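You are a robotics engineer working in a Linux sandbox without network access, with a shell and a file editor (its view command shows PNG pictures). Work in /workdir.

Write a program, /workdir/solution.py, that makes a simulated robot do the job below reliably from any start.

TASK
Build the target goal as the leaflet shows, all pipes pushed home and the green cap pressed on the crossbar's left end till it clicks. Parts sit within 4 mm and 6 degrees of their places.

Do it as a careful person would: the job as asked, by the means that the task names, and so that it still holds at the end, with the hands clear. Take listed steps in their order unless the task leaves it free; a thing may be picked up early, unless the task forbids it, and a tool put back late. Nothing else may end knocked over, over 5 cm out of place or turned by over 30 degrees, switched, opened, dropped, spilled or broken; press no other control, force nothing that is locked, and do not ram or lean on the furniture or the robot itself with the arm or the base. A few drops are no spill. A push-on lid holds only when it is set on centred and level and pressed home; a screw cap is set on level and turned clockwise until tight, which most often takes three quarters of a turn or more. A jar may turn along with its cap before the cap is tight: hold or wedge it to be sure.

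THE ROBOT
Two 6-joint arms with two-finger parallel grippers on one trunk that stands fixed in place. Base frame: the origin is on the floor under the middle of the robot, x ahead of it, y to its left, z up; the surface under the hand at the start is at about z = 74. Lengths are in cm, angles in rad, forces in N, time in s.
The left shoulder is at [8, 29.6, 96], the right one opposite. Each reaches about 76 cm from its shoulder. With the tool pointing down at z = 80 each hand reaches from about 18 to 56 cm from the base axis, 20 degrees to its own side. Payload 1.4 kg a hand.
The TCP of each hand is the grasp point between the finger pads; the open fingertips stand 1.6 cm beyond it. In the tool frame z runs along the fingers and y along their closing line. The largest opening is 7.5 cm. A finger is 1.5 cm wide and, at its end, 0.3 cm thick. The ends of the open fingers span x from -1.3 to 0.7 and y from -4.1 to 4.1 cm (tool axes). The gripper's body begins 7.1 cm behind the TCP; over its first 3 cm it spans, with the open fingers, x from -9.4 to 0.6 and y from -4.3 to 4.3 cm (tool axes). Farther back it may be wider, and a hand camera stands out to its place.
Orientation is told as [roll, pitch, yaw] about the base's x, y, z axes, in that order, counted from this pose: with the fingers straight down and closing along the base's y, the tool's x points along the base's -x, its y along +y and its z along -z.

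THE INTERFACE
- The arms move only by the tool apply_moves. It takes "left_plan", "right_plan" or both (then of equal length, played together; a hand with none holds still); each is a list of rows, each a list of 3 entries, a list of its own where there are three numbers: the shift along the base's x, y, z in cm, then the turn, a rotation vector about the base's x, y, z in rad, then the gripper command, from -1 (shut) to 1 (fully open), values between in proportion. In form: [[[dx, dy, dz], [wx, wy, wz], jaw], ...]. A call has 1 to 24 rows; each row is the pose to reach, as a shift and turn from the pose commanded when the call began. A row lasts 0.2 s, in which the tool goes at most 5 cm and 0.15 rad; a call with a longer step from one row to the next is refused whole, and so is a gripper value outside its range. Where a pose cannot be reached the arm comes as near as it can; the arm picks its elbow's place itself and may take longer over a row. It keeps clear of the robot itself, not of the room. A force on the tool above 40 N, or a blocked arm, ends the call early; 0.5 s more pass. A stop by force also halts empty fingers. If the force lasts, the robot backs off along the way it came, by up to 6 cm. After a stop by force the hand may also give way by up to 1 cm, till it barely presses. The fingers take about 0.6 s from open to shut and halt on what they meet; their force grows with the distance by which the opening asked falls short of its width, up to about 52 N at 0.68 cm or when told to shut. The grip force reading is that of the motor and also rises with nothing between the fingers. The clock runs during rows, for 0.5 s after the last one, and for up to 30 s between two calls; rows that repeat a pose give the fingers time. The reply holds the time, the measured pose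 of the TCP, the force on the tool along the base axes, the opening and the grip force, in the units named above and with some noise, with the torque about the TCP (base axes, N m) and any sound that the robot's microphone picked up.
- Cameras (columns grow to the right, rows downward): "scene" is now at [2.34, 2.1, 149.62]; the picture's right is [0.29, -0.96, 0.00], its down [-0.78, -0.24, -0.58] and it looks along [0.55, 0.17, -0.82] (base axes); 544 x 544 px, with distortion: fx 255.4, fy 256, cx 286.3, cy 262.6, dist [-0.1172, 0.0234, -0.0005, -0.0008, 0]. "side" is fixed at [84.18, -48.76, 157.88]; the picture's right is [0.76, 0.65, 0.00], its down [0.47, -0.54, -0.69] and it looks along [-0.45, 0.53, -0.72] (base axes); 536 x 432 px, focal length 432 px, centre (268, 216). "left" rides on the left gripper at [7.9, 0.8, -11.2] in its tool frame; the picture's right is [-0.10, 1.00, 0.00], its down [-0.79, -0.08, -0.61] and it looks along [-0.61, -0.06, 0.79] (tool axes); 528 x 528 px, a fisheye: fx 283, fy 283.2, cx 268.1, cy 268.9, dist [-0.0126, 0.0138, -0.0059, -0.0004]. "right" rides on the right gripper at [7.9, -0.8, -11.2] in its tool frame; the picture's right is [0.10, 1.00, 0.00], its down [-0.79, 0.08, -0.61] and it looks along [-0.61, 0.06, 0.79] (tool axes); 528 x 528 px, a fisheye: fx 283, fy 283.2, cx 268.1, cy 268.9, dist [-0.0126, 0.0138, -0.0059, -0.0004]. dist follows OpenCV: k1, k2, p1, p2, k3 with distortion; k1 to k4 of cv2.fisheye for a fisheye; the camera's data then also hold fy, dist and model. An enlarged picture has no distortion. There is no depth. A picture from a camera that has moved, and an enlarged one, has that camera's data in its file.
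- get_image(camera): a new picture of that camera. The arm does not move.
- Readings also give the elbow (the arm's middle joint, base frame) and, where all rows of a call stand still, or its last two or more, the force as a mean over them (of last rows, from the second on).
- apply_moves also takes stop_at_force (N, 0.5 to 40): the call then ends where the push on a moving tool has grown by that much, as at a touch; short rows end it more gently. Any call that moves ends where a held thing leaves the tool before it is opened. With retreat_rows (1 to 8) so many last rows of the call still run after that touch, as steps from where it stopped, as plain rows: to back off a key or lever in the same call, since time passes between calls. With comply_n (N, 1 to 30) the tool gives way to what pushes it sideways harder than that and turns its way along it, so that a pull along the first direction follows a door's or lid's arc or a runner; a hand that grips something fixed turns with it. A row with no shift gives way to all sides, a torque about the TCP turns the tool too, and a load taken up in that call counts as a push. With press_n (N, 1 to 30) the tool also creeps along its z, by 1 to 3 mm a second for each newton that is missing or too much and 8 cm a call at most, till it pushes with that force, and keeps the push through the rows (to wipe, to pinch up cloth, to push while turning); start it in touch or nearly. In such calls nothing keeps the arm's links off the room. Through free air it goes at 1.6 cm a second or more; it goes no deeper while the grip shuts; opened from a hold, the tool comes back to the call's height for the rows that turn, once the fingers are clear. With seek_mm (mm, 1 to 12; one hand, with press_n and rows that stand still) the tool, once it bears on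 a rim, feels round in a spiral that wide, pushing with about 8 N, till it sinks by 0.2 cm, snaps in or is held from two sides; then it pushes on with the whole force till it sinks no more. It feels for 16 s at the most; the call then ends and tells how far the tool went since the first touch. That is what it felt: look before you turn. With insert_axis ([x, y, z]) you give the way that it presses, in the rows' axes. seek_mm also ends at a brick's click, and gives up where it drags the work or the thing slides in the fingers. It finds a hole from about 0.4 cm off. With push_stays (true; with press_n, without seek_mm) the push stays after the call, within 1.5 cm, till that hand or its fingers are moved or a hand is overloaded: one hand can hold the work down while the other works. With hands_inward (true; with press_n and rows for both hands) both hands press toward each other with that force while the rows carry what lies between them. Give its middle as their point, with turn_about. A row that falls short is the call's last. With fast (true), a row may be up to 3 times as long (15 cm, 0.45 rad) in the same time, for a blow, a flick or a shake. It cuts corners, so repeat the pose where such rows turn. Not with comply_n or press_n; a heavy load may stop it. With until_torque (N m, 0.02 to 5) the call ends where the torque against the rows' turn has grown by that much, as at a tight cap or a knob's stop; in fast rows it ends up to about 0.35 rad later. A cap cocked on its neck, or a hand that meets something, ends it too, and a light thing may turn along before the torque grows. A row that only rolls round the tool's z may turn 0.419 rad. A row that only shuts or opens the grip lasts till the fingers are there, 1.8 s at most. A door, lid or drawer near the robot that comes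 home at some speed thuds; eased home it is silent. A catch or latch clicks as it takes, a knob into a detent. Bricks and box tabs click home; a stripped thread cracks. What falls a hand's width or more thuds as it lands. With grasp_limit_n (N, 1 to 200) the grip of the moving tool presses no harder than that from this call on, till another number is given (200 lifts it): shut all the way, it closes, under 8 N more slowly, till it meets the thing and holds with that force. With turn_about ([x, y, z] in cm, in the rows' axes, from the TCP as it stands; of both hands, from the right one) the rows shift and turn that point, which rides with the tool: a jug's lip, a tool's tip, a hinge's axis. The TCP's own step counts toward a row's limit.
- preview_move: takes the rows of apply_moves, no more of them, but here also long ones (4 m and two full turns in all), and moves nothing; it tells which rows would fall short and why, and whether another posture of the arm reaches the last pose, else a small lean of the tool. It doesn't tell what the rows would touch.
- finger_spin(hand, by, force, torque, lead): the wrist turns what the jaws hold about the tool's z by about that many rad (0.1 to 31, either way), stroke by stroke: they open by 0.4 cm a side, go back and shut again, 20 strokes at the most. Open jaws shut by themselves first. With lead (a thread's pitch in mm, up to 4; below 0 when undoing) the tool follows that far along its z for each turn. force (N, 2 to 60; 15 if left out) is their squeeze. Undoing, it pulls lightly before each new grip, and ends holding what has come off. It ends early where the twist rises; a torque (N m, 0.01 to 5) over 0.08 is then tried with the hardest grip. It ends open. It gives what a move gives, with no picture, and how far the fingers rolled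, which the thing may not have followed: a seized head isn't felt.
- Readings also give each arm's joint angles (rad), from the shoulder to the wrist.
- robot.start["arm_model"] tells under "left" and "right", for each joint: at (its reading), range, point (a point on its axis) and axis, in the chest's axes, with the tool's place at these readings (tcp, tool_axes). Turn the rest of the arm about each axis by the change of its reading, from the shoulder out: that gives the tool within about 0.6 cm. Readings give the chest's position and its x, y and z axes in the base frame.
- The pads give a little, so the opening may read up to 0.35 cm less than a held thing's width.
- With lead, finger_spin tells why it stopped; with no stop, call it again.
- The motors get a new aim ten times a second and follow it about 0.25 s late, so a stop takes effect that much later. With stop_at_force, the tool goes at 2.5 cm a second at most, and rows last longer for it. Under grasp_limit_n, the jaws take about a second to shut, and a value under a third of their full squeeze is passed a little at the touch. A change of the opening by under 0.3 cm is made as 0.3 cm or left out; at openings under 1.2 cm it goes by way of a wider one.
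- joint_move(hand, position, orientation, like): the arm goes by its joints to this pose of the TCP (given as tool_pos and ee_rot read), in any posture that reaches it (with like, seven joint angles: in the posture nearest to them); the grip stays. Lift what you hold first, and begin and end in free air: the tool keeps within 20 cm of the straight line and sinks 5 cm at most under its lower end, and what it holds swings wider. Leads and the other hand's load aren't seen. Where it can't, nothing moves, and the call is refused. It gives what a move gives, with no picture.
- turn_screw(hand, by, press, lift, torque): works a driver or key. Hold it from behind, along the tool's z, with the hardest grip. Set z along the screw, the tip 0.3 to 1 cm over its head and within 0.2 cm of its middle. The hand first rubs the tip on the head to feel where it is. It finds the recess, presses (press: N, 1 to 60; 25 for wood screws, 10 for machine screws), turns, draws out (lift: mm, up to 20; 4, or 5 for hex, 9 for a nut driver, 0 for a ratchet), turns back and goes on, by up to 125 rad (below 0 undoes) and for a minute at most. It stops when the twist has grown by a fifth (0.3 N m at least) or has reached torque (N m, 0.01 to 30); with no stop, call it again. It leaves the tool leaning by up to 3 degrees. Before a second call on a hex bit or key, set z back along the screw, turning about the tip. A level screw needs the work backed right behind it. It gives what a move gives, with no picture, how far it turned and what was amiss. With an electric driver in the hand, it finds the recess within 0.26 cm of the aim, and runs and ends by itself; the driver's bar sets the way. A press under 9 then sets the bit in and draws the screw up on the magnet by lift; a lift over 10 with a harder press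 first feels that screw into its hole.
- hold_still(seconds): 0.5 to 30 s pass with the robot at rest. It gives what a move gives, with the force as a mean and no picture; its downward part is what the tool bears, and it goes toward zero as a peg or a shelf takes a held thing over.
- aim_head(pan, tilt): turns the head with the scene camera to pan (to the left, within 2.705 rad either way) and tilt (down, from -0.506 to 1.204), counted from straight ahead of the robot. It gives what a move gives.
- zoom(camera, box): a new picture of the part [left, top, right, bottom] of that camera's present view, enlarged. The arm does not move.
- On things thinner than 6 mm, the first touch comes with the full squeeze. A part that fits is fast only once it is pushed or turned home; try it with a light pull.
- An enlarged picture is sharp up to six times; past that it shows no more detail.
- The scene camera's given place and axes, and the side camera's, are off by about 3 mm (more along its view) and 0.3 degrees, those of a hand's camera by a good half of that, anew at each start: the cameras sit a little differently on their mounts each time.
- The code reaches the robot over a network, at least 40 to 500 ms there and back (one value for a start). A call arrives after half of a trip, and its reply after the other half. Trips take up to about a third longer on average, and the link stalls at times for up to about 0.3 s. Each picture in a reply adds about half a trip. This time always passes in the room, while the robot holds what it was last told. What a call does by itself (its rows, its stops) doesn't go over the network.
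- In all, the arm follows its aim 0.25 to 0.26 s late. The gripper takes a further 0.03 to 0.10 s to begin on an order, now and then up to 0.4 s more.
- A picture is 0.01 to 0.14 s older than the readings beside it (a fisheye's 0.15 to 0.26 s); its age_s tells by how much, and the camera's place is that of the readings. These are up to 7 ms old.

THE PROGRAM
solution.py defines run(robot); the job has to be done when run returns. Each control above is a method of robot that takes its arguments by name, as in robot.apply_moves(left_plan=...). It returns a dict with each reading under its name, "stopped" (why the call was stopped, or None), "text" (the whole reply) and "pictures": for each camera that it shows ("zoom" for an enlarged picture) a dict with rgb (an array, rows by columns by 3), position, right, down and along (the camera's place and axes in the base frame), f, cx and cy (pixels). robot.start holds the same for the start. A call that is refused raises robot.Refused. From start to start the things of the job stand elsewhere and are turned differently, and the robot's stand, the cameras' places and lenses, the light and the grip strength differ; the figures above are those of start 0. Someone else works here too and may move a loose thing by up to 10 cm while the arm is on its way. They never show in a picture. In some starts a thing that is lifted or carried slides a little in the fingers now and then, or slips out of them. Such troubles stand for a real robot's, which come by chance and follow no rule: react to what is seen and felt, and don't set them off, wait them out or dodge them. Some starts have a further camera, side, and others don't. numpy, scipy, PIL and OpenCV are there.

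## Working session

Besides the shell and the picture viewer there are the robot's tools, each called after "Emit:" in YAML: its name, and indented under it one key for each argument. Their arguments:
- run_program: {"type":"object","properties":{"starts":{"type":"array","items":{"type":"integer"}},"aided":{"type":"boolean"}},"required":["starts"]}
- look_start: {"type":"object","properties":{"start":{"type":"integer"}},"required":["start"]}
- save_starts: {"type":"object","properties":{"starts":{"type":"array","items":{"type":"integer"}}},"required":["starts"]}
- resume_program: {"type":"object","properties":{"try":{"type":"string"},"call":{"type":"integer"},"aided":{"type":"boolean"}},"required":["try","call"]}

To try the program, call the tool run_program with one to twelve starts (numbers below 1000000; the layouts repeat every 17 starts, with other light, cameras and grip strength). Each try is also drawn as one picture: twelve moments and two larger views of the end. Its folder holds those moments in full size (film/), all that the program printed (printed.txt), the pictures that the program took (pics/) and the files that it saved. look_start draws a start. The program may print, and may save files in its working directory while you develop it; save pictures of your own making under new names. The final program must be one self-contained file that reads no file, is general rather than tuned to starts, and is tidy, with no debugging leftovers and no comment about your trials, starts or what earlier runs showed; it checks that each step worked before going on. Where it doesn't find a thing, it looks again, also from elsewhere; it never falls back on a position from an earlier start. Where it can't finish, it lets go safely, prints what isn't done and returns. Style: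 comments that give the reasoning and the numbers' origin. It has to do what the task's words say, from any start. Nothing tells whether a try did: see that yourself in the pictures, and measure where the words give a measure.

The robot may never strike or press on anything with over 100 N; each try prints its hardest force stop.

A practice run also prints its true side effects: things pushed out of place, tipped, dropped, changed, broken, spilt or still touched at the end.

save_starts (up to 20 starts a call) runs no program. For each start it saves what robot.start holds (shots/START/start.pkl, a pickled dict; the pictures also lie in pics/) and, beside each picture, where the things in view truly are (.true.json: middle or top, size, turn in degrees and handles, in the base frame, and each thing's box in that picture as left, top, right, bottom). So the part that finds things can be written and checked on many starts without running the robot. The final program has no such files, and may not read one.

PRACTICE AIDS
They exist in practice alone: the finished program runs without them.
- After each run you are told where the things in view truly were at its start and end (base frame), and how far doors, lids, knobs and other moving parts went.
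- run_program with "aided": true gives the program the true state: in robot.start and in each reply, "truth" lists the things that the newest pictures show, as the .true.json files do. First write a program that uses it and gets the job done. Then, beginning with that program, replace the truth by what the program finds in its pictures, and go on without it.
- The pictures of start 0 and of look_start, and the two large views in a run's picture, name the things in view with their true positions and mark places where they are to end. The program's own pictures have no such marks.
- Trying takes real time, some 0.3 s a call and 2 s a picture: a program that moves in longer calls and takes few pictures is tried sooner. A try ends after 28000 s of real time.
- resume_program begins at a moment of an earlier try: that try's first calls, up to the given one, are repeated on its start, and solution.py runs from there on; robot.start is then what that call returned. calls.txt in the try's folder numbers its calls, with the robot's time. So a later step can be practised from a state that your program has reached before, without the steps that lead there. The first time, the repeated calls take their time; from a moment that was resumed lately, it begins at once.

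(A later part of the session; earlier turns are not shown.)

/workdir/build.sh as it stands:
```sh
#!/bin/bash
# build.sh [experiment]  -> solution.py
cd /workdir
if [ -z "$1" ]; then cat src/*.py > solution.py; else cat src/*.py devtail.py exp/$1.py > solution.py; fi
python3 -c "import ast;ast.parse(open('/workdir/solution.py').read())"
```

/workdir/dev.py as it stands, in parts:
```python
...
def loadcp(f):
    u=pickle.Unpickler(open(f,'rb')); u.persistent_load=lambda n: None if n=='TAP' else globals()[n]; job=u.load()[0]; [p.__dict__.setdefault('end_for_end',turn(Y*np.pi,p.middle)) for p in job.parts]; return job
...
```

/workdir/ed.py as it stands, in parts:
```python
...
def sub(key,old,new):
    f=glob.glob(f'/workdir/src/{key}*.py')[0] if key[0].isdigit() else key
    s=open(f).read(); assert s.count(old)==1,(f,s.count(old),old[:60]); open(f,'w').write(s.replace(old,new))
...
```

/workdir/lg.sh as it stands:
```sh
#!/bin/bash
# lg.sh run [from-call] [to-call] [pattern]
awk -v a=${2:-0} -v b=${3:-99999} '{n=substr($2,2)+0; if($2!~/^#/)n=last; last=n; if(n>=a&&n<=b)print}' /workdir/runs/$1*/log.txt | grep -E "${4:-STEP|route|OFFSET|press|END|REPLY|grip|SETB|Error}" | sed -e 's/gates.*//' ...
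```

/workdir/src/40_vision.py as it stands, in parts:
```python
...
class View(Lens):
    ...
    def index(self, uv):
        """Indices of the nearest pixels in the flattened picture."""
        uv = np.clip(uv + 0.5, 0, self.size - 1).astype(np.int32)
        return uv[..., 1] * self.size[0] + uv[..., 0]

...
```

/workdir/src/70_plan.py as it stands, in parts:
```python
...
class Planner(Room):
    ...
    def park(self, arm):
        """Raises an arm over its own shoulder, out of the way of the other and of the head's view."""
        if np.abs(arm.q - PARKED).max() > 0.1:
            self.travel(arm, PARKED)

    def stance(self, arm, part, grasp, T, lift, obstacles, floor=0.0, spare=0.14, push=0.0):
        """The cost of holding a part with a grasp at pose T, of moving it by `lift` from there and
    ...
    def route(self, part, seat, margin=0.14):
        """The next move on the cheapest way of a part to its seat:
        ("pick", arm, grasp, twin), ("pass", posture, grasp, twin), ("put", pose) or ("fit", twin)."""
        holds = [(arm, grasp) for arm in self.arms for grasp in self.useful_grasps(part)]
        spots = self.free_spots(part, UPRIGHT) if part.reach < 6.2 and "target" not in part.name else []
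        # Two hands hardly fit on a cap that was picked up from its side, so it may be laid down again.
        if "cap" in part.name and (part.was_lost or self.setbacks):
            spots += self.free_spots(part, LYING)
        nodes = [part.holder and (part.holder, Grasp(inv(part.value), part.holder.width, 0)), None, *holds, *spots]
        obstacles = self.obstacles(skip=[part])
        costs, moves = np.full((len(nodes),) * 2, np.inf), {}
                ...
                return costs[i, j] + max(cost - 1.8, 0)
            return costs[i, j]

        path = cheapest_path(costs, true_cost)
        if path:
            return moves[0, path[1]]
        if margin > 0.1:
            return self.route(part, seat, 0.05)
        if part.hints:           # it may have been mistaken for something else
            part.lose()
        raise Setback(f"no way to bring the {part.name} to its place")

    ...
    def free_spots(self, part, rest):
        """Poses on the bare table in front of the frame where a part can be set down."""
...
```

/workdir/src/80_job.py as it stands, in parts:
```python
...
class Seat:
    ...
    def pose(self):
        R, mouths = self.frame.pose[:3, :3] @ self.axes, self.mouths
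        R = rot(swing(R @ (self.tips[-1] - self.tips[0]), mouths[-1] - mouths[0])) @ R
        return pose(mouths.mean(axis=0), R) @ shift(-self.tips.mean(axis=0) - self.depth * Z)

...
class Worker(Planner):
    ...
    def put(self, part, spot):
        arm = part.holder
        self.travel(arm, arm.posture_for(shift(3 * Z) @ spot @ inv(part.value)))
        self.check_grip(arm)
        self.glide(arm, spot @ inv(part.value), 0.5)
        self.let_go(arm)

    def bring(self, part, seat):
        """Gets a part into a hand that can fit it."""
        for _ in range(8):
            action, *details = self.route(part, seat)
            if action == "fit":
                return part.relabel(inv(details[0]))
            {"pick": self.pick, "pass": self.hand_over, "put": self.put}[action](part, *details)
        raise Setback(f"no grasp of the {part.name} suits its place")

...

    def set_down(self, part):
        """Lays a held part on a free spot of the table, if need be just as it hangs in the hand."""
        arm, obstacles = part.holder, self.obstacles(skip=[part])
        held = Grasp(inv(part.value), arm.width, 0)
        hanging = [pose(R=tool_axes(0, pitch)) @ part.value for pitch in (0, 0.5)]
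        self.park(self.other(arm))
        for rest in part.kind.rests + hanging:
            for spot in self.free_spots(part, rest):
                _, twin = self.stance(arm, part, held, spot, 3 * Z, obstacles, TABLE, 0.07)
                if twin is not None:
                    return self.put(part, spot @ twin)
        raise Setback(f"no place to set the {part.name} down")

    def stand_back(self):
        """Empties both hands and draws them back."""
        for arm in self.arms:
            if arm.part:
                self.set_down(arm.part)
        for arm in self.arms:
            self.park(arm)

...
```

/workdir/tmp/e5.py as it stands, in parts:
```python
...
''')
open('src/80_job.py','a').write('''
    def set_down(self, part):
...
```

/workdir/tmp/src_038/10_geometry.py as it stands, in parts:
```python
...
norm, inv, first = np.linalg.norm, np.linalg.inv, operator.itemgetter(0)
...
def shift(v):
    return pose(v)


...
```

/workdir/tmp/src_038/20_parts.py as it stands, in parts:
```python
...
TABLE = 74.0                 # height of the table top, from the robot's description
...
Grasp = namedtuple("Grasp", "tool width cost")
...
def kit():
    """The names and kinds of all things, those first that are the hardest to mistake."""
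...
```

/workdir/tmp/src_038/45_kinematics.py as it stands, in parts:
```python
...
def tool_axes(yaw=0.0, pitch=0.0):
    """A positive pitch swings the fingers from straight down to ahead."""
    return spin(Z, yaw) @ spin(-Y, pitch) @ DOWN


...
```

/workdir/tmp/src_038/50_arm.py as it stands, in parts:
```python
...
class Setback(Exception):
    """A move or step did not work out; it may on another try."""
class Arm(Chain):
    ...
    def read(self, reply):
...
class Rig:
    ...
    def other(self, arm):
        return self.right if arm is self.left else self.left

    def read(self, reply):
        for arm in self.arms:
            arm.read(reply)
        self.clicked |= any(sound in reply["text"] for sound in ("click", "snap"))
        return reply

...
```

```bash
cd /workdir; python3 - <<'E'
from ed import *
sub('70','''        ("pick", arm, grasp, twin), ("pass", posture, grasp, twin), ("put", pose) or ("fit", twin)."""''',
'''        ("pick", arm, grasp, twin), ("pass", posture, grasp, twin), ("put", pose), ("fit", twin)
        or, where the present grasp leads nowhere, ("set down",)."""''')
sub('70','''        if part.hints:           # it may have been mistaken for something else
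''','''        if part.holder and self.setbacks:
            return ("set down",)
        if part.hints:           # it may have been mistaken for something else
''')
sub('80','''        """Gets a part into a hand that can fit it."""
''','''        """Gets a part into a hand that can fit it."""
        actions = {"pick": self.pick, "pass": self.hand_over, "put": self.put, "set down": self.set_down}
''')
sub('80','''            {"pick": self.pick, "pass": self.hand_over, "put": self.put}[action](part, *details)
''','''            actions[action](part, *details)
''')
s=open('src/80_job.py').read()
i=s.index('    def set_down('); j=s.index('    def stand_back(')
s=s[:i]+s[j:]
new='''    def set_down(self, part):
        """Lays a held part on a free spot of the table: if need be just as it hangs in the hand,
        and from as high as the fingertips stand beyond it."""
        arm, obstacles = part.holder, self.obstacles(skip=[part])
        held = Grasp(inv(part.value), arm.width, 0)
        hanging = [pose(R=tool_axes(0, pitch)) @ part.value for pitch in (0, 0.5)]
        self.park(self.other(arm))
        for height, rest in itertools.product((0, 1.6), part.kind.rests + hanging):
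            for spot in [shift(height * Z) @ spot for spot in self.free_spots(part, rest)]:
                _, twin = self.stance(arm, part, held, spot, 3 * Z, obstacles, TABLE, 0.07)
                if twin is not None:
                    return self.put(part, spot @ twin)
        raise Setback(f"no place to set the {part.name} down")

'''
s=s.replace('    def bring(',new+'    def bring(')
open('src/80_job.py','w').write(s)
E
cat > tmp/r2.py <<'E'
from dev import *
for f in sys.argv[1:]:
    job=loadcp(f); seat=job.seat
    for p,(n,k) in zip(job.parts,kit()): p.kind=k
    cap=[a.part for a in job.arms if a.part][0]
    Worker.park=lambda *a:None
    Worker.put=lambda s,part,spot:print(f,'put',spot[:3,3],spot[:3,2],(spot@inv(part.value))[:3,2])
    try: job.set_down(cap)
    except Setback as e: print(f,e)
E
python3 - tmp/st_039_start147_{892,895,909,927,970}.pkl tmp/st_039_start143_{268,270,282,324,412}.pkl < tmp/r2.py;  W=200 ./lg.sh 039_start147 965 1100 "route|SETB|LOST|search|grip"
```

```text
tmp/st_039_start147_892.pkl put [29.686 -4.265 75.415] [-0. -1.  0.] [ 0.224  0.506 -0.833]
tmp/st_039_start147_895.pkl put [29.681 -4.288 75.415] [-0. -1.  0.] [ 0.226  0.499 -0.837]
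tmp/st_039_start147_909.pkl put [29.841 -4.255 75.415] [-0. -1.  0.] [ 0.223  0.501 -0.836]
tmp/st_039_start147_927.pkl put [29.766 -4.3   75.415] [-0. -1.  0.] [ 0.222  0.496 -0.839]
tmp/st_039_start147_970.pkl put [30.435 -5.914 75.152] [-0.575  0.576  0.581] [ 0.333  0.243 -0.911]
tmp/st_039_start143_268.pkl put [44.47  -6.596 76.   ] [ 0.  0. -1.] [ 0.435  0.239 -0.868]
tmp/st_039_start143_270.pkl put [44.469 -6.595 76.   ] [ 0.  0. -1.] [ 0.431  0.238 -0.871]
tmp/st_039_start143_282.pkl put [44.493 -6.634 76.   ] [ 0.  0. -1.] [ 0.439  0.25  -0.863]
tmp/st_039_start143_324.pkl put [44.493 -6.63  76.   ] [ 0.  0. -1.] [ 0.415  0.254 -0.874]
tmp/st_039_start143_412.pkl put [44.388 -7.556 75.415] [0. 1. 0.] [ 0.255 -0.513 -0.82 ]
#970 SETBACK something keeps the fingers from the green cap
#971 grip right (0, 200) 2.74 50.6
#973 SETBACK no place to set the green cap down
#974 grip right (0, 200) 2.74 50.6
#974 SETBACK no place to set the green cap down
#975 grip right (0, 200) 2.74 51.7
#975 SETBACK no place to set the green cap down
#976 grip right (0, 200) 2.74 51.2
#976 SETBACK no place to set the green cap down
#977 grip right (0, 200) 2.74 50.9
#977 SETBACK no place to set the green cap down
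#978 grip right (0, 200) 2.74 51.4
#978 SETBACK no place to set the green cap down
#979 grip right (0, 200) 2.74 51.4
#979 SETBACK no place to set the green cap down
#980 grip right (0, 200) 2.74 50.8
#980 SETBACK no place to set the green cap down
```

```bash
cd /workdir; for r in runs/036_* runs/038_* runs/039_*; do n=${r##*start}; echo $n L$((n%17)) $(grep -E "SETBACK|REFUSED" $r/log.txt | grep -v "may still lean" | sed -e 's/^ *[0-9]* #\([0-9]*\) *SETBACK/\1/' -e 's/stopped in row [0-9]* //' -e 's/; the commanded.*//' -e 's/ the / /g' -e 's/something keeps fingers from/KEEPS/' -e 's/held thing left tool/SLIP/' | cut -c1-60 | tr '\n' ';') lean$(grep -c "may still lean" $r/log.txt); done | cut -c1-420
```

```text
103 L1 288 a straight move is out of reach; lean0
104 L2 687 tee is not where it was; lean0
105 L3 954 a straight move is out of reach; lean0
107 L5 lean0
108 L6 290 a straight move is out of reach;606 (left hand): SLIP;827 crossbar cannot be made out at its place;937 (right hand): SLIP;988 arm fell short;1004 green cap is other way round;1163 no hand can hold tee;1174 no hand can hold tee;1329 no hand can hold tee;1341 no hand can hold tee; lean0
111 L9 651 tee is not where it was; lean0
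114 L12 288 black cap is not where it was;300 no way to bring black cap to its place;311 no way to bring black cap to its place;381 black cap is not home;660 arm fell short;1039 green cap does not go home; lean0
117 L15 899 (left hand): SLIP; lean0
119 L0 lean2
123 L4 lean1
126 L7 117 KEEPS short pipe;275 KEEPS black cap; lean3
127 L8 lean1
129 L10 403 orange target does not go in;682 fingers missed tee;688 tee is not where it was;802 (right hand): force on tool passed its limit at 40 N (th; lean2
130 L11 782 fingers missed crossbar;841 crossbar sticks;918 crossbar does not go in;951 crossbar sticks;984 crossbar sticks;1016 crossbar sticks;1049 crossbar sticks;1094 crossbar sticks; lean0
132 L13 lean2
133 L14 lean1
135 L16 209 black cap is not where it was; lean1
136 L0 lean2
137 L1 lean2
138 L2 134 (right hand): SLIP; lean2
139 L3 lean1
140 L4 lean2
141 L5 lean1
142 L6 92 (left hand): SLIP;450 blue target is not home; lean1
143 L7 66 short pipe cannot be made out at its place;269 KEEPS black cap;281 KEEPS black cap;293 KEEPS black cap;305 KEEPS black cap;328 (left hand): force on tool passed its limit at 44 N (the;330 arm fell short;384 KEEPS black cap;459 black cap is not where it was;474 black cap is not where it was;480 no way to bring black cap to its place;522 arm fell short;535 black cap is not where it was;592 black cap is nowher
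144 L8 lean1
145 L9 280 black cap is not home; lean1
146 L10 104 KEEPS short pipe; lean1
147 L11 858 (right hand): SLIP;872 green cap is other way round;895 KEEPS green cap;912 KEEPS green cap;927 KEEPS green cap;942 KEEPS green cap;955 KEEPS green cap;970 KEEPS green cap;973 no place to set green cap down;974 no place to set green cap down;975 no place to set green cap down;976 no place to set green cap down;977 no place to set green cap down;978 no place to set green cap down;979 no place to set green 
```

```bash
cd /workdir; (V=1 python3 - 16 < dry.py > tmp/d1.txt 2>&1 & V=1 python3 - 7 < dry.py > tmp/d2.txt 2>&1; wait);  cat tmp/d1.txt tmp/d2.txt | grep -o -e '^[0-9]* ' -e '[0-9]*[a-z]:[^|]*\(pass\|put\|TIGHT\|!!!!\|[0-9]N\|Error\)[^|]*' | cut -c1-170; for r in runs/0[12]*; do n=${r##*start}; [ $((n%17)) = 7 -o $((n%17)) = 16 ] && echo $r $(grep -E "route.*black cap|SETBACK.*black cap" $r/log.txt | sed -e 's/.*SETBACK.*/!/' -e 's/.*route \(.\).*cap \[[^]]*\]/\1/' -e 's/at\[[^]]*\] z\[\([^]]*\)\].*/(\1)/' -e 's/ [0-9.]*s$//' -e 's/  */ /g' | tr '\n' ';'); done | cut -c1-250; W=120 ./lg.sh 039_start145 235 300 "press|END|SETB|route"
```

```text
16 
0s:pickLat[-0.1  0.   6.7] z[-0.9  0.  -0.5] x[-0.5  0.   0.9] w2.1 passat[-0.1  0.  11.1] z[ 1.   0.  -0.3] x[-0.3  0.  -1. ] w2.1 fit 18/74 22N 
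1s:pickLat[-0.1  0.   9.1] z[-0.9  0.  -0.5] x[-0.5  0.   0.9] w2.1 passat[-0.2  0.   8.8] z[ 0.5  0.  -0.9] x[-0.9  0.  -0.5] w2.1 fit 18/82 24/84 
3b:pickR(p15 b0.75 h1.25) put pickL(p37 b0.75 h1.50) fit 19/84 26N 
4b:pickRat[-0.2  0.   2. ] z[ 0.  0. -1.] x[-1.  0.  0.] w2.8 put pickR(p37 b0.75 h1.50) fit 18/78 
12t:pickRat[-0.2  0.   3.7] z[ 0.3  0.  -1. ] x[-1.   0.  -0.3] w4.4 put pickLat[-0.1  0.   3.7] z[ 0.5  0.  -0.9] x[-0.9  0.  -0.5] w4.4 fit 18/73 
15g:pickR(p30 b0.75 h1.25) put pickL(p37 b0.75 h1.50) fit NO72/57 GAP[4.0, 4.0, 4.0] lee0.31/0.28 zl[ 0.6 -0.8 -0.2] zr[ 0.2  0.7 -0.7]
7 
0s:pickLat[-0.1  0.   6.7] z[-0.9  0.  -0.5] x[-0.5  0.   0.9] w2.1 passat[-0.1  0.  11.1] z[ 1.   0.  -0.3] x[-0.3  0.  -1. ] w2.1 fit 19/85 18N 
1s:pickLat[-0.1  0.   9.1] z[-0.9  0.  -0.5] x[-0.5  0.   0.9] w2.1 passat[-0.1  0.   8.7] z[ 0.7  0.  -0.7] x[-0.7  0.  -0.7] w2.1 fit 33/54 27N 
3b:pickR(4s)(p30 b0.75 h1.25) put(3s) pickL(4s)(p46 b0.97 h1.50) fit 18/86 22N 
4b:pickR(p37 b0.97 h1.50) fit 25/88 26N 
11p:pickLat[-0.2  0.   7.4] z[ 0.5  0.  -0.9] x[-0.9  0.  -0.5] w4.0 put pickRat[-0.1  0.   7.4] z[ 0.7  0.  -0.7] x[-0.7  0.  -0.7] w4.0 fit 19/83 
12t:pickRat[-0.2  0.   3.7] z[ 0.3  0.  -1. ] x[-1.   0.  -0.3] w4.4 put pickLat[-0.1  0.   3.7] z[ 0.7  0.  -0.7] x[-0.7  0.  -0.7] w4.4 fit 18/73 26N 
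15g:pickR(p53 b1.20 h1.50) pass(p-90 b0.75 h1.25) fit NO74/57 27N GAP[4.0, 4.0, 0.0] lee0.88/0.24 zl[ 0.5 -0.  -0.9] zr[ 0.3  0.7 -0.6]
runs/020_start58 b pick right ( 0.6 0. -0.8);b put ;b pick left ( 0.7 0. -0.7);b fit ;b pick right ( 0.7 0. -0.7);b fit ;
runs/021_start58
runs/023_start50 b pick right ( 0.3 0. -1. );!;b pick right (0. 0. 1.);b pass ( 0.7 0. -0.7);b fit ;!;b fit ;!;b fit ;!;b fit ;!;b fit ;!;
runs/024_start67 b pick right ( 0.3 0. -1. );b put ;b pick left ( 0.6 0. -0.8);b fit ;b pick right ( 0. 0. -1.);b put ;b pick right ( 0.6 0. -0.8);b fit ;
runs/025_start84 b pick right ( 0.3 0. -1. );b put ;b pick left ( 0.6 0. -0.8);b fit ;b pick right ( 0. 0. -1.);b put ;b pick right ( 0.6 0. -0.8);b fit ;
runs/026_start75 b pick right ( 0.5 0. -0.9);b pass (0.5 0. 0.9);b pass ( 1. 0. -0.3);!;b pass ( 0.9 0. -0.5);b fit ;b pick right ( 0.3 0. -1. );b put ;b pick right ( 0.6 0. -0.8);b fit ;
runs/026_start84 b pick right ( 0.3 0. -1. );b put ;b pick left ( 0.6 0. -0.8);b fit ;b pick right ( 0. 0. -1.);b put ;b pick right ( 0.6 0. -0.8);b fit ;
#236 route black cap [40.52 -5.54 75.32] pick left at[-0.6 0. 2. ] z[ 0.6 0. -0.8] x[-0.8 0. -0.6] w2.8 3.2s
#254 route black cap [40.51 -5.47 79.29] fit 1.0s
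#269 press 4 F [ 3.8 -1.8 4.3] [-0.11 0.08 0.03] [ 0.76 1.18 -0. ] 2.73
#270 press 4 F [ 2.3 -1.3 6.2] [ 0.1 -0.01 -0.12] [ 0.23 -0.1 0. ] 2.73
#271 press 8 F [ 1.2 -0.7 8.9] [ 0.1 -0.02 -0.3 ] [ 0.2 -0.09 0. ] 2.73
#272 press 12 F [ 1.4 -0.6 12.9] [ 0.03 0.03 -0.37] [ 0.23 -0.1 0. ] 2.73
#273 press 3.0 F [-2.9 0.8 2.9] [ 0.2 -0.06 -0.03] [-0.01 -0.59 0. ] 2.73
#274 press 0 F [-1. 0.5 0.8] [ 0.19 -0.07 0.07] [-0.09 -0.61 0. ] 2.73
#280 SETBACK the black cap is not home
#300 press 4 F [-2.1 0.6 -0.1] [-0.14 0.28 -0.04] [-1.67 -0.69 0. ] 2.75
```

```bash
cd /workdir; ./build.sh f1; rm -rf tmp/src_040; cp -r src tmp/src_040; df -h /workdir | tail -1; du -sh runs tmp
```

```text
/dev/vda        252G   14G   68G  17% /
9.9G	runs
1.9G	tmp
```

Emit:
run_program:
  starts: [160,148,149,150,151,152,177,164,155,158,162,153]

```text
start 160: the program ran to its end; ended at 2141 s after 970 calls; force stops 0; side effects: none; picture: runs/040_start160/film.png
truly, at the start (base frame, cm): goal frame middle [58.7, -6.1, 76.9], turned -90.0 degrees; long pipe middle [46.3, 22.6, 76.9], turned -90.0 degrees; short pipe middle [64.8, 22.6, 76.9], turned -90.0 degrees; post pad middle [39.6, 34.8, 80.1], turned 162.0 degrees; tee fitting middle [41.8, -28.0, 77.3], turned -90.0 degrees; slip cap middle [58.7, -32.5, 75.7], turned 1.0 degrees; long pipe middle [46.3, 17.1, 76.9], turned -90.0 degrees; short pipe middle [64.8, 17.1, 76.9], turned -90.0 degrees; post pad middle [44.8, 42.0, 79.5], turned -136.0 degrees; tee fitting middle [49.3, -28.0, 77.3], turned -90.0 degrees; slip cap middle [64.9, -29.4, 75.7], turned -173.0 degrees; net panel middle [54.8, -43.5, 78.6], turned 0.0 degrees; yellow target middle [54.8, -36.5, 78.4], turned -90.0 degrees; blue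 target middle [64.8, -36.5, 80.4], turned -90.0 degrees; orange target middle [44.8, -36.5, 78.4], turned -90.0 degrees; crossbar middle [54.8, 28.1, 76.9], turned -90.0 degrees
truly, at the end (base frame, cm): goal frame middle [58.7, -6.1, 76.9], turned -90.0 degrees; long pipe middle [52.6, -18.6, 85.4], turned 62.0 degrees; short pipe middle [64.6, -18.7, 83.4], turned -148.0 degrees; post pad middle [52.8, 6.5, 85.4], turned 73.0 degrees; tee fitting middle [52.6, -18.6, 94.2], turned -90.0 degrees; slip cap middle [64.7, -18.7, 89.2], turned 90.0 degrees; long pipe middle [52.8, 6.4, 85.4], turned 133.0 degrees; short pipe middle [64.8, 6.3, 83.4], turned -65.0 degrees; post pad middle [52.7, -18.6, 85.4], turned 149.0 degrees; tee fitting middle [52.8, 6.5, 94.2], turned -90.0 degrees; slip cap middle [64.8, 6.3, 89.2], turned -62.0 degrees; net panel middle [64.7, -6.2, 83.9], turned 90.0 degrees; yellow target middle [58.3, 0.7, 78.2], turned -91.0 degrees; blue target middle [58.2, -6.2, 80.2], turned -91.0 degrees; orange target middle [58.1, -12.9, 78.2], turned -90.0 degrees; crossbar middle [52.7, -6.2, 95.3], turned 180.0 degrees
A step keeps failing: no way to bring the green cap to its place
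False
missing ['green cap'] setbacks [955, 961, 962, 963, 964, 965, 966, 967]

start 148: the program ran to its end; ended at 2122 s after 1107 calls; force stops 0; side effects: none; picture: runs/040_start148/film.png
truly, at the start (base frame, cm): goal frame middle [53.6, 9.9, 76.9], turned -104.0 degrees; long pipe middle [36.6, 37.9, 76.9], turned -89.0 degrees; short pipe middle [55.1, 38.1, 76.9], turned -89.0 degrees; post pad middle [42.7, 57.4, 79.5], turned -167.0 degrees; tee fitting middle [31.8, -13.0, 77.3], turned -90.0 degrees; slip cap middle [45.7, -13.9, 75.7], turned 87.0 degrees; long pipe middle [36.6, 32.4, 76.9], turned -89.0 degrees; short pipe middle [55.1, 32.6, 76.9], turned -89.0 degrees; post pad middle [50.2, 57.1, 79.5], turned 171.0 degrees; tee fitting middle [39.3, -13.0, 77.3], turned -90.0 degrees; slip cap middle [52.3, -13.0, 75.7], turned -90.0 degrees; net panel middle [44.8, -28.5, 78.6], turned 0.0 degrees; yellow target middle [44.8, -21.5, 78.4], turned -90.0 degrees; blue target middle [54.8, -21.5, 80.4], turned -90.0 degrees; orange target middle [34.8, -21.5, 78.4], turned -90.0 degrees; crossbar middle [45.0, 43.5, 76.9], turned -89.0 degrees
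truly, at the end (base frame, cm): goal frame middle [53.6, 9.9, 76.9], turned -104.0 degrees; long pipe middle [44.7, -0.6, 85.4], turned 122.0 degrees; short pipe middle [56.3, -3.7, 83.4], turned -62.0 degrees; post pad middle [44.8, -0.6, 85.4], turned 121.0 degrees; tee fitting middle [44.7, -0.6, 94.2], turned -104.0 degrees; slip cap middle [56.3, -3.7, 89.2], turned 108.0 degrees; long pipe middle [50.9, 23.5, 85.4], turned 9.0 degrees; short pipe middle [62.5, 20.5, 83.4], turned 121.0 degrees; post pad middle [50.9, 23.6, 85.4], turned 150.0 degrees; tee fitting middle [50.9, 23.5, 94.2], turned -105.0 degrees; slip cap middle [62.5, 20.5, 89.2], turned -112.0 degrees; net panel middle [59.5, 8.4, 83.9], turned 75.0 degrees; yellow target middle [54.8, 16.6, 78.2], turned -104.0 degrees; blue target middle [53.1, 10.1, 80.2], turned -104.0 degrees; orange target middle [51.4, 3.5, 78.2], turned -105.0 degrees; crossbar middle [47.8, 11.3, 95.3], turned 166.0 degrees
True
missing [] setbacks [183, 187, 193, 1041, 1094]

start 149: the program ran to its end; ended at 1789 s after 961 calls; force stops 0; side effects: none; picture: runs/040_start149/film.png
truly, at the start (base frame, cm): goal frame middle [40.5, -4.7, 76.9], turned -103.0 degrees; long pipe middle [31.3, 22.6, 76.9], turned -90.0 degrees; short pipe middle [49.8, 22.6, 76.9], turned -90.0 degrees; post pad middle [31.2, 40.9, 79.5], turned 164.0 degrees; tee fitting middle [26.8, -28.0, 77.3], turned -90.0 degrees; slip cap middle [41.3, -28.0, 75.7], turned -90.0 degrees; long pipe middle [31.3, 17.1, 76.9], turned -90.0 degrees; short pipe middle [49.8, 17.1, 76.9], turned -90.0 degrees; post pad middle [45.0, 33.9, 80.1], turned -11.0 degrees; tee fitting middle [34.3, -28.0, 77.3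], turned -90.0 degrees; slip cap middle [45.4, -32.9, 75.7], turned 69.0 degrees; net panel middle [39.8, -43.5, 78.6], turned 0.0 degrees; yellow target middle [39.8, -36.5, 78.4], turned -90.0 degrees; blue target middle [49.8, -36.5, 80.4], turned -90.0 degrees; orange target middle [29.8, -36.5, 78.4], turned -90.0 degrees; crossbar middle [39.8, 28.1, 76.9], turned -90.0 degrees
truly, at the end (base frame, cm): goal frame middle [40.5, -4.7, 76.9], turned -103.0 degrees; long pipe middle [31.9, -15.6, 85.4], turned 161.0 degrees; short pipe middle [43.6, -18.2, 83.4], turned -55.0 degrees; post pad middle [31.9, -15.7, 85.4], turned 30.0 degrees; tee fitting middle [32.0, -15.6, 94.2], turned 76.0 degrees; slip cap middle [49.1, 6.2, 89.2], turned 0.0 degrees; long pipe middle [37.3, 8.8, 85.4], turned -120.0 degrees; short pipe middle [49.1, 6.2, 83.4], turned -11.0 degrees; post pad middle [37.4, 8.7, 85.4], turned -36.0 degrees; tee fitting middle [37.2, 8.8, 94.2], turned -102.0 degrees; slip cap middle [43.6, -18.2, 89.2], turned 157.0 degrees; net panel middle [46.3, -6.1, 83.9], turned 77.0 degrees; yellow target middle [41.4, 2.0, 78.2], turned -103.0 degrees; blue target middle [40.0, -4.6, 80.2], turned -103.0 degrees; orange target middle [38.5, -11.3, 78.2], turned 77.0 degrees; crossbar middle [34.6, -3.6, 95.3], turned -12.0 degrees
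True
missing [] setbacks [950]

start 150: the program ran to its end; ended at 1706 s after 907 calls; force stops 0; side effects: none; picture: runs/040_start150/film.png
truly, at the start (base frame, cm): goal frame middle [46.5, 4.9, 76.9], turned -99.0 degrees; long pipe middle [38.6, 32.4, 76.9], turned -91.0 degrees; short pipe middle [57.1, 32.1, 76.9], turned -91.0 degrees; post pad middle [38.3, 51.3, 79.5], turned 27.0 degrees; tee fitting middle [31.8, -18.0, 77.3], turned -90.0 degrees; slip cap middle [46.3, -18.0, 75.7], turned -90.0 degrees; long pipe middle [38.5, 26.9, 76.9], turned -91.0 degrees; short pipe middle [57.0, 26.6, 76.9], turned -91.0 degrees; post pad middle [49.7, 52.3, 79.5], turned 68.0 degrees; tee fitting middle [39.3, -18.0, 77.3], turned -90.0 degrees; slip cap middle [48.5, -23.9, 75.7], turned 111.0 degrees; net panel middle [44.8, -33.5, 78.6], turned 0.0 degrees; yellow target middle [44.8, -26.5, 78.4], turned -90.0 degrees; blue target middle [54.8, -26.5, 80.4], turned -90.0 degrees; orange target middle [34.8, -26.5, 78.4], turned -90.0 degrees; crossbar middle [47.2, 37.8, 76.9], turned -91.0 degrees
truly, at the end (base frame, cm): goal frame middle [46.5, 4.9, 76.9], turned -99.0 degrees; long pipe middle [38.7, -6.5, 85.4], turned 110.0 degrees; short pipe middle [50.5, -8.3, 83.4], turned -53.0 degrees; post pad middle [42.4, 18.3, 85.4], turned -34.0 degrees; tee fitting middle [38.7, -6.4, 94.2], turned -98.0 degrees; slip cap middle [54.3, 16.3, 89.2], turned -69.0 degrees; long pipe middle [42.4, 18.2, 85.4], turned 141.0 degrees; short pipe middle [54.3, 16.4, 83.4], turned 146.0 degrees; post pad middle [38.7, -6.5, 85.4], turned -16.0 degrees; tee fitting middle [42.4, 18.3, 94.2], turned -99.0 degrees; slip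 cap middle [50.6, -8.4, 89.2], turned 175.0 degrees; net panel middle [52.4, 3.9, 83.9], turned 81.0 degrees; yellow target middle [47.0, 11.7, 78.2], turned -99.0 degrees; blue target middle [45.9, 5.0, 80.2], turned -99.0 degrees; orange target middle [44.9, -1.7, 78.2], turned -99.0 degrees; crossbar middle [40.5, 5.8, 95.3], turned 172.0 degrees
True
missing [] setbacks []

start 151: the program ran to its end; ended at 2137 s after 1015 calls; force stops 0; side effects: none; picture: runs/040_start151/film.png
truly, at the start (base frame, cm): goal frame middle [44.0, -4.6, 76.9], turned -102.0 degrees; long pipe middle [26.3, 22.6, 76.9], turned -90.0 degrees; short pipe middle [44.8, 22.6, 76.9], turned -90.0 degrees; post pad middle [39.4, 40.5, 79.5], turned -161.0 degrees; tee fitting middle [21.8, -28.0, 77.3], turned -90.0 degrees; slip cap middle [36.3, -28.0, 75.7], turned -90.0 degrees; long pipe middle [26.3, 17.1, 76.9], turned -90.0 degrees; short pipe middle [44.8, 17.1, 76.9], turned -90.0 degrees; post pad middle [41.8, 33.5, 80.1], turned -90.0 degrees; tee fitting middle [29.3, -28.0, 77.3], turned -90.0 degrees; slip cap middle [42.3, -28.0, 75.7], turned -90.0 degrees; net panel middle [38.5, -52.9, 78.0], turned 1.0 degrees; yellow target middle [34.8, -36.5, 78.4], turned -90.0 degrees; blue target middle [44.8, -36.5, 80.4], turned -90.0 degrees; orange target middle [24.8, -36.5, 78.4], turned -90.0 degrees; crossbar middle [34.8, 28.1, 76.9], turned -90.0 degrees
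truly, at the end (base frame, cm): goal frame middle [44.0, -4.6, 76.9], turned -102.0 degrees; long pipe middle [35.4, -15.5, 85.4], turned 162.0 degrees; short pipe middle [47.2, -18.1, 83.4], turned 72.0 degrees; post pad middle [35.5, -15.5, 85.4], turned 73.0 degrees; tee fitting middle [35.4, -15.5, 94.2], turned -102.0 degrees; slip cap middle [47.2, -18.1, 89.2], turned -38.0 degrees; long pipe middle [40.8, 8.9, 85.4], turned -169.0 degrees; short pipe middle [52.5, 6.4, 83.4], turned 144.0 degrees; post pad middle [40.8, 9.0, 85.4], turned -87.0 degrees; tee fitting middle [40.8, 8.9, 94.2], turned -102.0 degrees; slip cap middle [52.6, 6.4, 89.2], turned -13.0 degrees; net panel middle [49.9, -5.9, 83.9], turned 77.0 degrees; yellow target middle [45.0, 2.1, 78.2], turned 78.0 degrees; blue target middle [43.5, -4.5, 80.2], turned -103.0 degrees; orange target middle [42.0, -11.1, 78.2], turned 78.0 degrees; crossbar middle [38.0, -3.5, 95.3], turned 167.0 degrees
True
missing [] setbacks [962, 1003]

start 152: the program ran to its end; ended at 2303 s after 1086 calls; force stops 0; side effects: none; picture: runs/040_start152/film.png
truly, at the start (base frame, cm): goal frame middle [54.8, -5.1, 76.9], turned -89.0 degrees; long pipe middle [41.3, 22.6, 76.9], turned -90.0 degrees; short pipe middle [59.8, 22.6, 76.9], turned -90.0 degrees; post pad middle [36.9, 33.7, 80.1], turned 73.0 degrees; tee fitting middle [36.8, -28.0, 77.3], turned -90.0 degrees; slip cap middle [53.3, -33.9, 75.7], turned -104.0 degrees; long pipe middle [41.3, 17.1, 76.9], turned -90.0 degrees; short pipe middle [59.8, 17.1, 76.9], turned -90.0 degrees; post pad middle [51.8, 41.7, 79.5], turned -112.0 degrees; tee fitting middle [44.3, -28.0, 77.3], turned -90.0 degrees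; slip cap middle [57.3, -28.0, 75.7], turned -90.0 degrees; net panel middle [49.2, -50.3, 78.0], turned 176.0 degrees; yellow target middle [49.8, -36.5, 78.4], turned -90.0 degrees; blue target middle [59.8, -36.5, 80.4], turned -90.0 degrees; orange target middle [39.8, -36.5, 78.4], turned -90.0 degrees; crossbar middle [49.8, 28.1, 76.9], turned -90.0 degrees
truly, at the end (base frame, cm): goal frame middle [54.8, -5.1, 76.9], turned -89.0 degrees; long pipe middle [49.0, -17.7, 85.4], turned 65.0 degrees; short pipe middle [61.0, -17.5, 83.4], turned -29.0 degrees; post pad middle [48.7, 7.3, 85.4], turned -18.0 degrees; tee fitting middle [49.0, -17.7, 94.2], turned -90.0 degrees; slip cap middle [61.1, -17.5, 89.2], turned -27.0 degrees; long pipe middle [48.6, 7.3, 85.4], turned 140.0 degrees; short pipe middle [60.6, 7.5, 83.4], turned 3.0 degrees; post pad middle [49.0, -17.6, 85.4], turned -175.0 degrees; tee fitting middle [48.6, 7.3, 94.2], turned -89.0 degrees; slip cap middle [60.7, 7.5, 89.2], turned -60.0 degrees; net panel middle [60.9, -5.0, 83.9], turned -89.0 degrees; yellow target middle [54.2, 1.7, 78.2], turned -89.0 degrees; blue target middle [54.3, -5.1, 80.2], turned -89.0 degrees; orange target middle [54.4, -11.9, 78.2], turned -89.0 degrees; crossbar middle [48.8, -5.4, 95.3], turned -179.0 degrees
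True
missing [] setbacks [1020, 1075]

start 177: the program ran to its end; ended at 2206 s after 991 calls; force stops 0; side effects: none; picture: runs/040_start177/film.png
truly, at the start (base frame, cm): goal frame middle [58.7, -6.1, 76.9], turned -90.0 degrees; long pipe middle [46.3, 22.6, 76.9], turned -90.0 degrees; short pipe middle [64.8, 22.6, 76.9], turned -90.0 degrees; post pad middle [39.6, 34.8, 80.1], turned 162.0 degrees; tee fitting middle [41.8, -28.0, 77.3], turned -90.0 degrees; slip cap middle [58.7, -32.5, 75.7], turned 1.0 degrees; long pipe middle [46.3, 17.1, 76.9], turned -90.0 degrees; short pipe middle [64.8, 17.1, 76.9], turned -90.0 degrees; post pad middle [44.8, 42.0, 79.5], turned -136.0 degrees; tee fitting middle [49.3, -28.0, 77.3], turned -90.0 degrees; slip cap middle [64.9, -29.4, 75.7], turned -173.0 degrees; net panel middle [54.8, -43.5, 78.6], turned 0.0 degrees; yellow target middle [54.8, -36.5, 78.4], turned -90.0 degrees; blue target middle [64.8, -36.5, 80.4], turned -90.0 degrees; orange target middle [44.8, -36.5, 78.4], turned -90.0 degrees; crossbar middle [54.8, 28.1, 76.9], turned -90.0 degrees
truly, at the end (base frame, cm): goal frame middle [60.0, -29.5, 77.8], turned -61.0 degrees; long pipe middle [61.8, -42.8, 86.9], turned 94.0 degrees; short pipe middle [72.0, -37.1, 83.5], turned -27.0 degrees; post pad middle [49.9, -21.0, 86.9], turned 104.0 degrees; tee fitting middle [51.0, -20.7, 95.6], turned -85.0 degrees; slip cap middle [72.6, -36.7, 89.2], turned 10.0 degrees; long pipe middle [49.8, -21.1, 86.9], turned 165.0 degrees; short pipe middle [59.7, -15.3, 83.5], turned -36.0 degrees; post pad middle [62.0, -42.8, 86.9], turned 178.0 degrees; tee fitting middle [41.9, 1.2, 75.5], turned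 -138.0 degrees; slip cap middle [60.3, -15.0, 89.2], turned -41.0 degrees; net panel middle [66.0, -26.1, 84.0], turned 119.0 degrees; yellow target middle [56.5, -23.6, 79.1], turned -61.0 degrees; blue target middle [60.1, -29.2, 81.1], turned -60.0 degrees; orange target middle [63.2, -35.5, 79.1], turned -61.0 degrees; crossbar middle [54.8, 28.2, 76.9], turned -90.0 degrees
A step keeps failing: the tee is not home
False
missing ['net', 'blue target', 'orange target', 'pad', 'crossbar', 'tee', 'tee', 'green cap', 'black cap', 'black cap'] setbacks [702, 715, 821, 848, 861, 874, 887, 922, 956, 987]

start 164: the program ran to its end; ended at 1944 s after 1036 calls; force stops 0; side effects: none; picture: runs/040_start164/film.png
truly, at the start (base frame, cm): goal frame middle [44.1, -4.6, 76.9], turned -94.0 degrees; long pipe middle [31.3, 22.6, 76.9], turned -90.0 degrees; short pipe middle [49.8, 22.6, 76.9], turned -90.0 degrees; post pad middle [24.4, 34.9, 80.1], turned 165.0 degrees; tee fitting middle [26.8, -28.0, 77.3], turned -90.0 degrees; slip cap middle [41.2, -29.9, 75.7], turned -139.0 degrees; long pipe middle [31.3, 17.1, 76.9], turned -90.0 degrees; short pipe middle [49.8, 17.1, 76.9], turned -90.0 degrees; post pad middle [35.9, 41.3, 79.5], turned 13.0 degrees; tee fitting middle [34.3, -28.0, 77.3], turned -90.0 degrees; slip cap middle [47.3, -28.0, 75.7], turned -90.0 degrees; net panel middle [39.8, -43.5, 78.6], turned 0.0 degrees; yellow target middle [39.8, -36.5, 78.4], turned -90.0 degrees; blue target middle [49.8, -36.5, 80.4], turned -90.0 degrees; orange target middle [29.8, -36.5, 78.4], turned -90.0 degrees; crossbar middle [39.8, 28.1, 76.9], turned -90.0 degrees
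truly, at the end (base frame, cm): goal frame middle [44.1, -4.6, 76.9], turned -94.0 degrees; long pipe middle [37.3, -16.7, 85.4], turned -64.0 degrees; short pipe middle [49.3, -17.5, 83.4], turned -61.0 degrees; post pad middle [39.0, 8.2, 85.4], turned 47.0 degrees; tee fitting middle [37.3, -16.7, 94.2], turned -94.0 degrees; slip cap middle [50.9, 7.5, 89.2], turned -38.0 degrees; long pipe middle [38.9, 8.3, 85.4], turned -127.0 degrees; short pipe middle [50.9, 7.5, 83.4], turned 135.0 degrees; post pad middle [37.4, -16.6, 85.4], turned -111.0 degrees; tee fitting middle [38.9, 8.4, 94.2], turned -93.0 degrees; slip cap middle [49.3, -17.4, 89.2], turned 43.0 degrees; net panel middle [50.1, -4.9, 83.9], turned 86.0 degrees; yellow target middle [44.0, 2.2, 78.2], turned -94.0 degrees; blue target middle [43.6, -4.6, 80.2], turned -94.0 degrees; orange target middle [43.1, -11.4, 78.2], turned 86.0 degrees; crossbar middle [38.1, -4.3, 95.3], turned -4.0 degrees
True
missing [] setbacks [230, 248, 296, 1025]

start 155: the program ran to its end; ended at 1679 s after 923 calls; force stops 0; side effects: none; picture: runs/040_start155/film.png
truly, at the start (base frame, cm): goal frame middle [38.0, -0.7, 76.9], turned -99.0 degrees; long pipe middle [30.8, 27.0, 76.9], turned -92.0 degrees; short pipe middle [49.3, 26.4, 76.9], turned -92.0 degrees; post pad middle [34.5, 38.7, 80.1], turned 68.0 degrees; tee fitting middle [26.8, -23.0, 77.3], turned -90.0 degrees; slip cap middle [41.3, -23.0, 75.7], turned -90.0 degrees; long pipe middle [30.6, 21.5, 76.9], turned -92.0 degrees; short pipe middle [49.1, 20.9, 76.9], turned -92.0 degrees; post pad middle [49.6, 47.0, 79.5], turned -164.0 degrees; tee fitting middle [34.3, -23.0, 77.3], turned -90.0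 degrees; slip cap middle [46.2, -25.4, 75.7], turned -54.0 degrees; net panel middle [40.7, -45.5, 78.0], turned -3.0 degrees; yellow target middle [39.8, -31.5, 78.4], turned -90.0 degrees; blue target middle [49.8, -31.5, 80.4], turned -90.0 degrees; orange target middle [29.8, -31.5, 78.4], turned -90.0 degrees; crossbar middle [39.4, 32.2, 76.9], turned -92.0 degrees
truly, at the end (base frame, cm): goal frame middle [38.0, -0.7, 76.9], turned -99.0 degrees; long pipe middle [30.1, -12.0, 85.4], turned 165.0 degrees; short pipe middle [41.9, -14.0, 83.4], turned -27.0 degrees; post pad middle [34.2, 12.6, 85.4], turned -32.0 degrees; tee fitting middle [30.1, -11.9, 94.2], turned -99.0 degrees; slip cap middle [46.0, 10.7, 89.2], turned 4.0 degrees; long pipe middle [34.1, 12.6, 85.4], turned -72.0 degrees; short pipe middle [46.0, 10.7, 83.4], turned 147.0 degrees; post pad middle [30.1, -12.1, 85.4], turned 126.0 degrees; tee fitting middle [34.0, 12.7, 94.2], turned -99.0 degrees; slip cap middle [42.0, -14.0, 89.2], turned 16.0 degrees; net panel middle [44.0, -1.7, 83.9], turned 81.0 degrees; yellow target middle [38.6, 6.1, 78.2], turned -99.0 degrees; blue target middle [37.5, -0.6, 80.2], turned -99.0 degrees; orange target middle [36.4, -7.3, 78.2], turned 81.0 degrees; crossbar middle [32.0, 0.3, 95.3], turned 171.0 degrees
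True
missing [] setbacks [913]

start 158: the program ran to its end; ended at 1786 s after 961 calls; force stops 0; side effects: none; picture: runs/040_start158/film.png
truly, at the start (base frame, cm): goal frame middle [37.6, -4.9, 76.9], turned -82.0 degrees; long pipe middle [27.9, 23.0, 76.9], turned -88.0 degrees; short pipe middle [46.4, 23.7, 76.9], turned -88.0 degrees; post pad middle [24.0, 35.1, 80.1], turned -142.0 degrees; tee fitting middle [21.8, -28.0, 77.3], turned -90.0 degrees; slip cap middle [36.3, -28.0, 75.7], turned -90.0 degrees; long pipe middle [28.1, 17.5, 76.9], turned -88.0 degrees; short pipe middle [46.6, 18.2, 76.9], turned -88.0 degrees; post pad middle [43.1, 34.5, 80.1], turned -88.0 degrees; tee fitting middle [29.3, -28.0, 77.3], turned -90.0 degrees; slip cap middle [38.8, -32.3, 75.7], turned 7.0 degrees; net panel middle [36.2, -51.2, 78.0], turned -178.0 degrees; yellow target middle [34.8, -36.5, 78.4], turned -90.0 degrees; blue target middle [44.8, -36.5, 80.4], turned -90.0 degrees; orange target middle [24.8, -36.5, 78.4], turned -90.0 degrees; crossbar middle [36.2, 28.8, 76.9], turned -88.0 degrees
truly, at the end (base frame, cm): goal frame middle [37.6, -4.9, 76.9], turned -82.0 degrees; long pipe middle [33.3, -18.1, 85.4], turned -51.0 degrees; short pipe middle [45.3, -16.4, 83.4], turned 71.0 degrees; post pad middle [30.0, 6.7, 85.4], turned 88.0 degrees; tee fitting middle [33.3, -18.0, 94.2], turned -82.0 degrees; slip cap middle [41.8, 8.4, 89.2], turned 2.0 degrees; long pipe middle [29.9, 6.7, 85.4], turned 51.0 degrees; short pipe middle [41.8, 8.3, 83.4], turned -5.0 degrees; post pad middle [33.4, -18.0, 85.4], turned 157.0 degrees; tee fitting middle [29.9, 6.8, 94.2], turned -82.0 degrees; slip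 cap middle [45.3, -16.4, 89.2], turned -13.0 degrees; net panel middle [43.5, -4.1, 83.9], turned -82.0 degrees; yellow target middle [36.2, 1.8, 78.2], turned 98.0 degrees; blue target middle [37.1, -5.0, 80.2], turned -83.0 degrees; orange target middle [38.0, -11.7, 78.2], turned 98.0 degrees; crossbar middle [31.7, -5.9, 95.3], turned 8.0 degrees
True
missing [] setbacks [949]

start 162: the program ran to its end; ended at 2054 s after 1079 calls; force stops 0; side effects: none; picture: runs/040_start162/film.png
truly, at the start (base frame, cm): goal frame middle [55.1, -5.2, 76.9], turned -89.0 degrees; long pipe middle [42.9, 21.9, 76.9], turned -92.0 degrees; short pipe middle [61.4, 21.4, 76.9], turned -92.0 degrees; post pad middle [38.1, 32.9, 80.1], turned -110.0 degrees; tee fitting middle [36.8, -28.0, 77.3], turned -90.0 degrees; slip cap middle [52.6, -27.5, 75.7], turned -78.0 degrees; long pipe middle [42.8, 16.5, 76.9], turned -92.0 degrees; short pipe middle [61.2, 15.9, 76.9], turned -92.0 degrees; post pad middle [59.1, 40.7, 79.5], turned -88.0 degrees; tee fitting middle [44.3, -28.0, 77.3], turned -90.0 degrees; slip cap middle [54.2, -32.5, 75.7], turned -68.0 degrees; net panel middle [49.8, -43.5, 78.6], turned 0.0 degrees; yellow target middle [49.8, -36.5, 78.4], turned -90.0 degrees; blue target middle [59.8, -36.5, 80.4], turned -90.0 degrees; orange target middle [39.8, -36.5, 78.4], turned -90.0 degrees; crossbar middle [51.6, 27.2, 76.9], turned -92.0 degrees
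truly, at the end (base frame, cm): goal frame middle [55.1, -5.2, 76.9], turned -89.0 degrees; long pipe middle [49.3, -17.8, 85.4], turned 64.0 degrees; short pipe middle [61.3, -17.6, 83.4], turned -56.0 degrees; post pad middle [48.9, 7.3, 85.4], turned 159.0 degrees; tee fitting middle [49.4, -17.8, 94.2], turned -90.0 degrees; slip cap middle [61.0, 7.4, 89.2], turned -65.0 degrees; long pipe middle [48.9, 7.2, 85.4], turned 142.0 degrees; short pipe middle [60.9, 7.4, 83.4], turned -154.0 degrees; post pad middle [49.3, -17.7, 85.4], turned -150.0 degrees; tee fitting middle [48.8, 7.2, 94.2], turned -89.0 degrees; slip cap middle [61.3, -17.6, 89.2], turned -3.0 degrees; net panel middle [61.1, -5.1, 83.9], turned 91.0 degrees; yellow target middle [54.5, 1.6, 78.2], turned -89.0 degrees; blue target middle [54.6, -5.2, 80.2], turned -89.0 degrees; orange target middle [54.7, -12.0, 78.2], turned -89.0 degrees; crossbar middle [49.0, -5.5, 95.3], turned -179.0 degrees
True
missing [] setbacks [1068]

start 153: the program ran to its end; ended at 2021 s after 1032 calls; force stops 0; side effects: none; picture: runs/040_start153/film.png
truly, at the start (base frame, cm): goal frame middle [54.4, 10.5, 76.9], turned -85.0 degrees; long pipe middle [36.3, 37.6, 76.9], turned -90.0 degrees; short pipe middle [54.8, 37.6, 76.9], turned -90.0 degrees; post pad middle [35.1, 54.7, 79.5], turned -30.0 degrees; tee fitting middle [31.8, -13.0, 77.3], turned -90.0 degrees; slip cap middle [46.3, -13.0, 75.7], turned -90.0 degrees; long pipe middle [36.3, 32.1, 76.9], turned -90.0 degrees; short pipe middle [54.8, 32.1, 76.9], turned -90.0 degrees; post pad middle [56.9, 49.9, 80.1], turned -101.0 degrees; tee fitting middle [39.3, -13.0, 77.3], turned -90.0 degrees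; slip cap middle [51.7, -12.4, 75.7], turned 61.0 degrees; net panel middle [44.8, -28.5, 78.6], turned 0.0 degrees; yellow target middle [44.8, -21.5, 78.4], turned -90.0 degrees; blue target middle [54.8, -21.5, 80.4], turned -90.0 degrees; orange target middle [34.8, -21.5, 78.4], turned -90.0 degrees; crossbar middle [44.8, 43.1, 76.9], turned -90.0 degrees
truly, at the end (base frame, cm): goal frame middle [54.4, 10.5, 76.9], turned -85.0 degrees; long pipe middle [49.5, -2.5, 85.4], turned -74.0 degrees; short pipe middle [61.6, -1.4, 83.4], turned -143.0 degrees; post pad middle [49.5, -2.5, 85.4], turned -145.0 degrees; tee fitting middle [49.4, -2.5, 94.2], turned -85.0 degrees; slip cap middle [61.7, -1.4, 89.2], turned -29.0 degrees; long pipe middle [47.3, 22.4, 85.4], turned 161.0 degrees; short pipe middle [59.3, 23.4, 83.4], turned 161.0 degrees; post pad middle [47.3, 22.3, 85.4], turned -116.0 degrees; tee fitting middle [47.3, 22.4, 94.2], turned -85.0 degrees; slip cap middle [59.4, 23.4, 89.2], turned 51.0 degrees; net panel middle [60.5, 11.0, 83.9], turned 95.0 degrees; yellow target middle [53.3, 17.2, 78.2], turned -85.0 degrees; blue target middle [53.9, 10.4, 80.2], turned -85.0 degrees; orange target middle [54.7, 3.6, 78.3], turned -85.0 degrees; crossbar middle [48.3, 9.8, 95.3], turned -175.0 degrees
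True
missing [] setbacks [254, 393, 1021]
```

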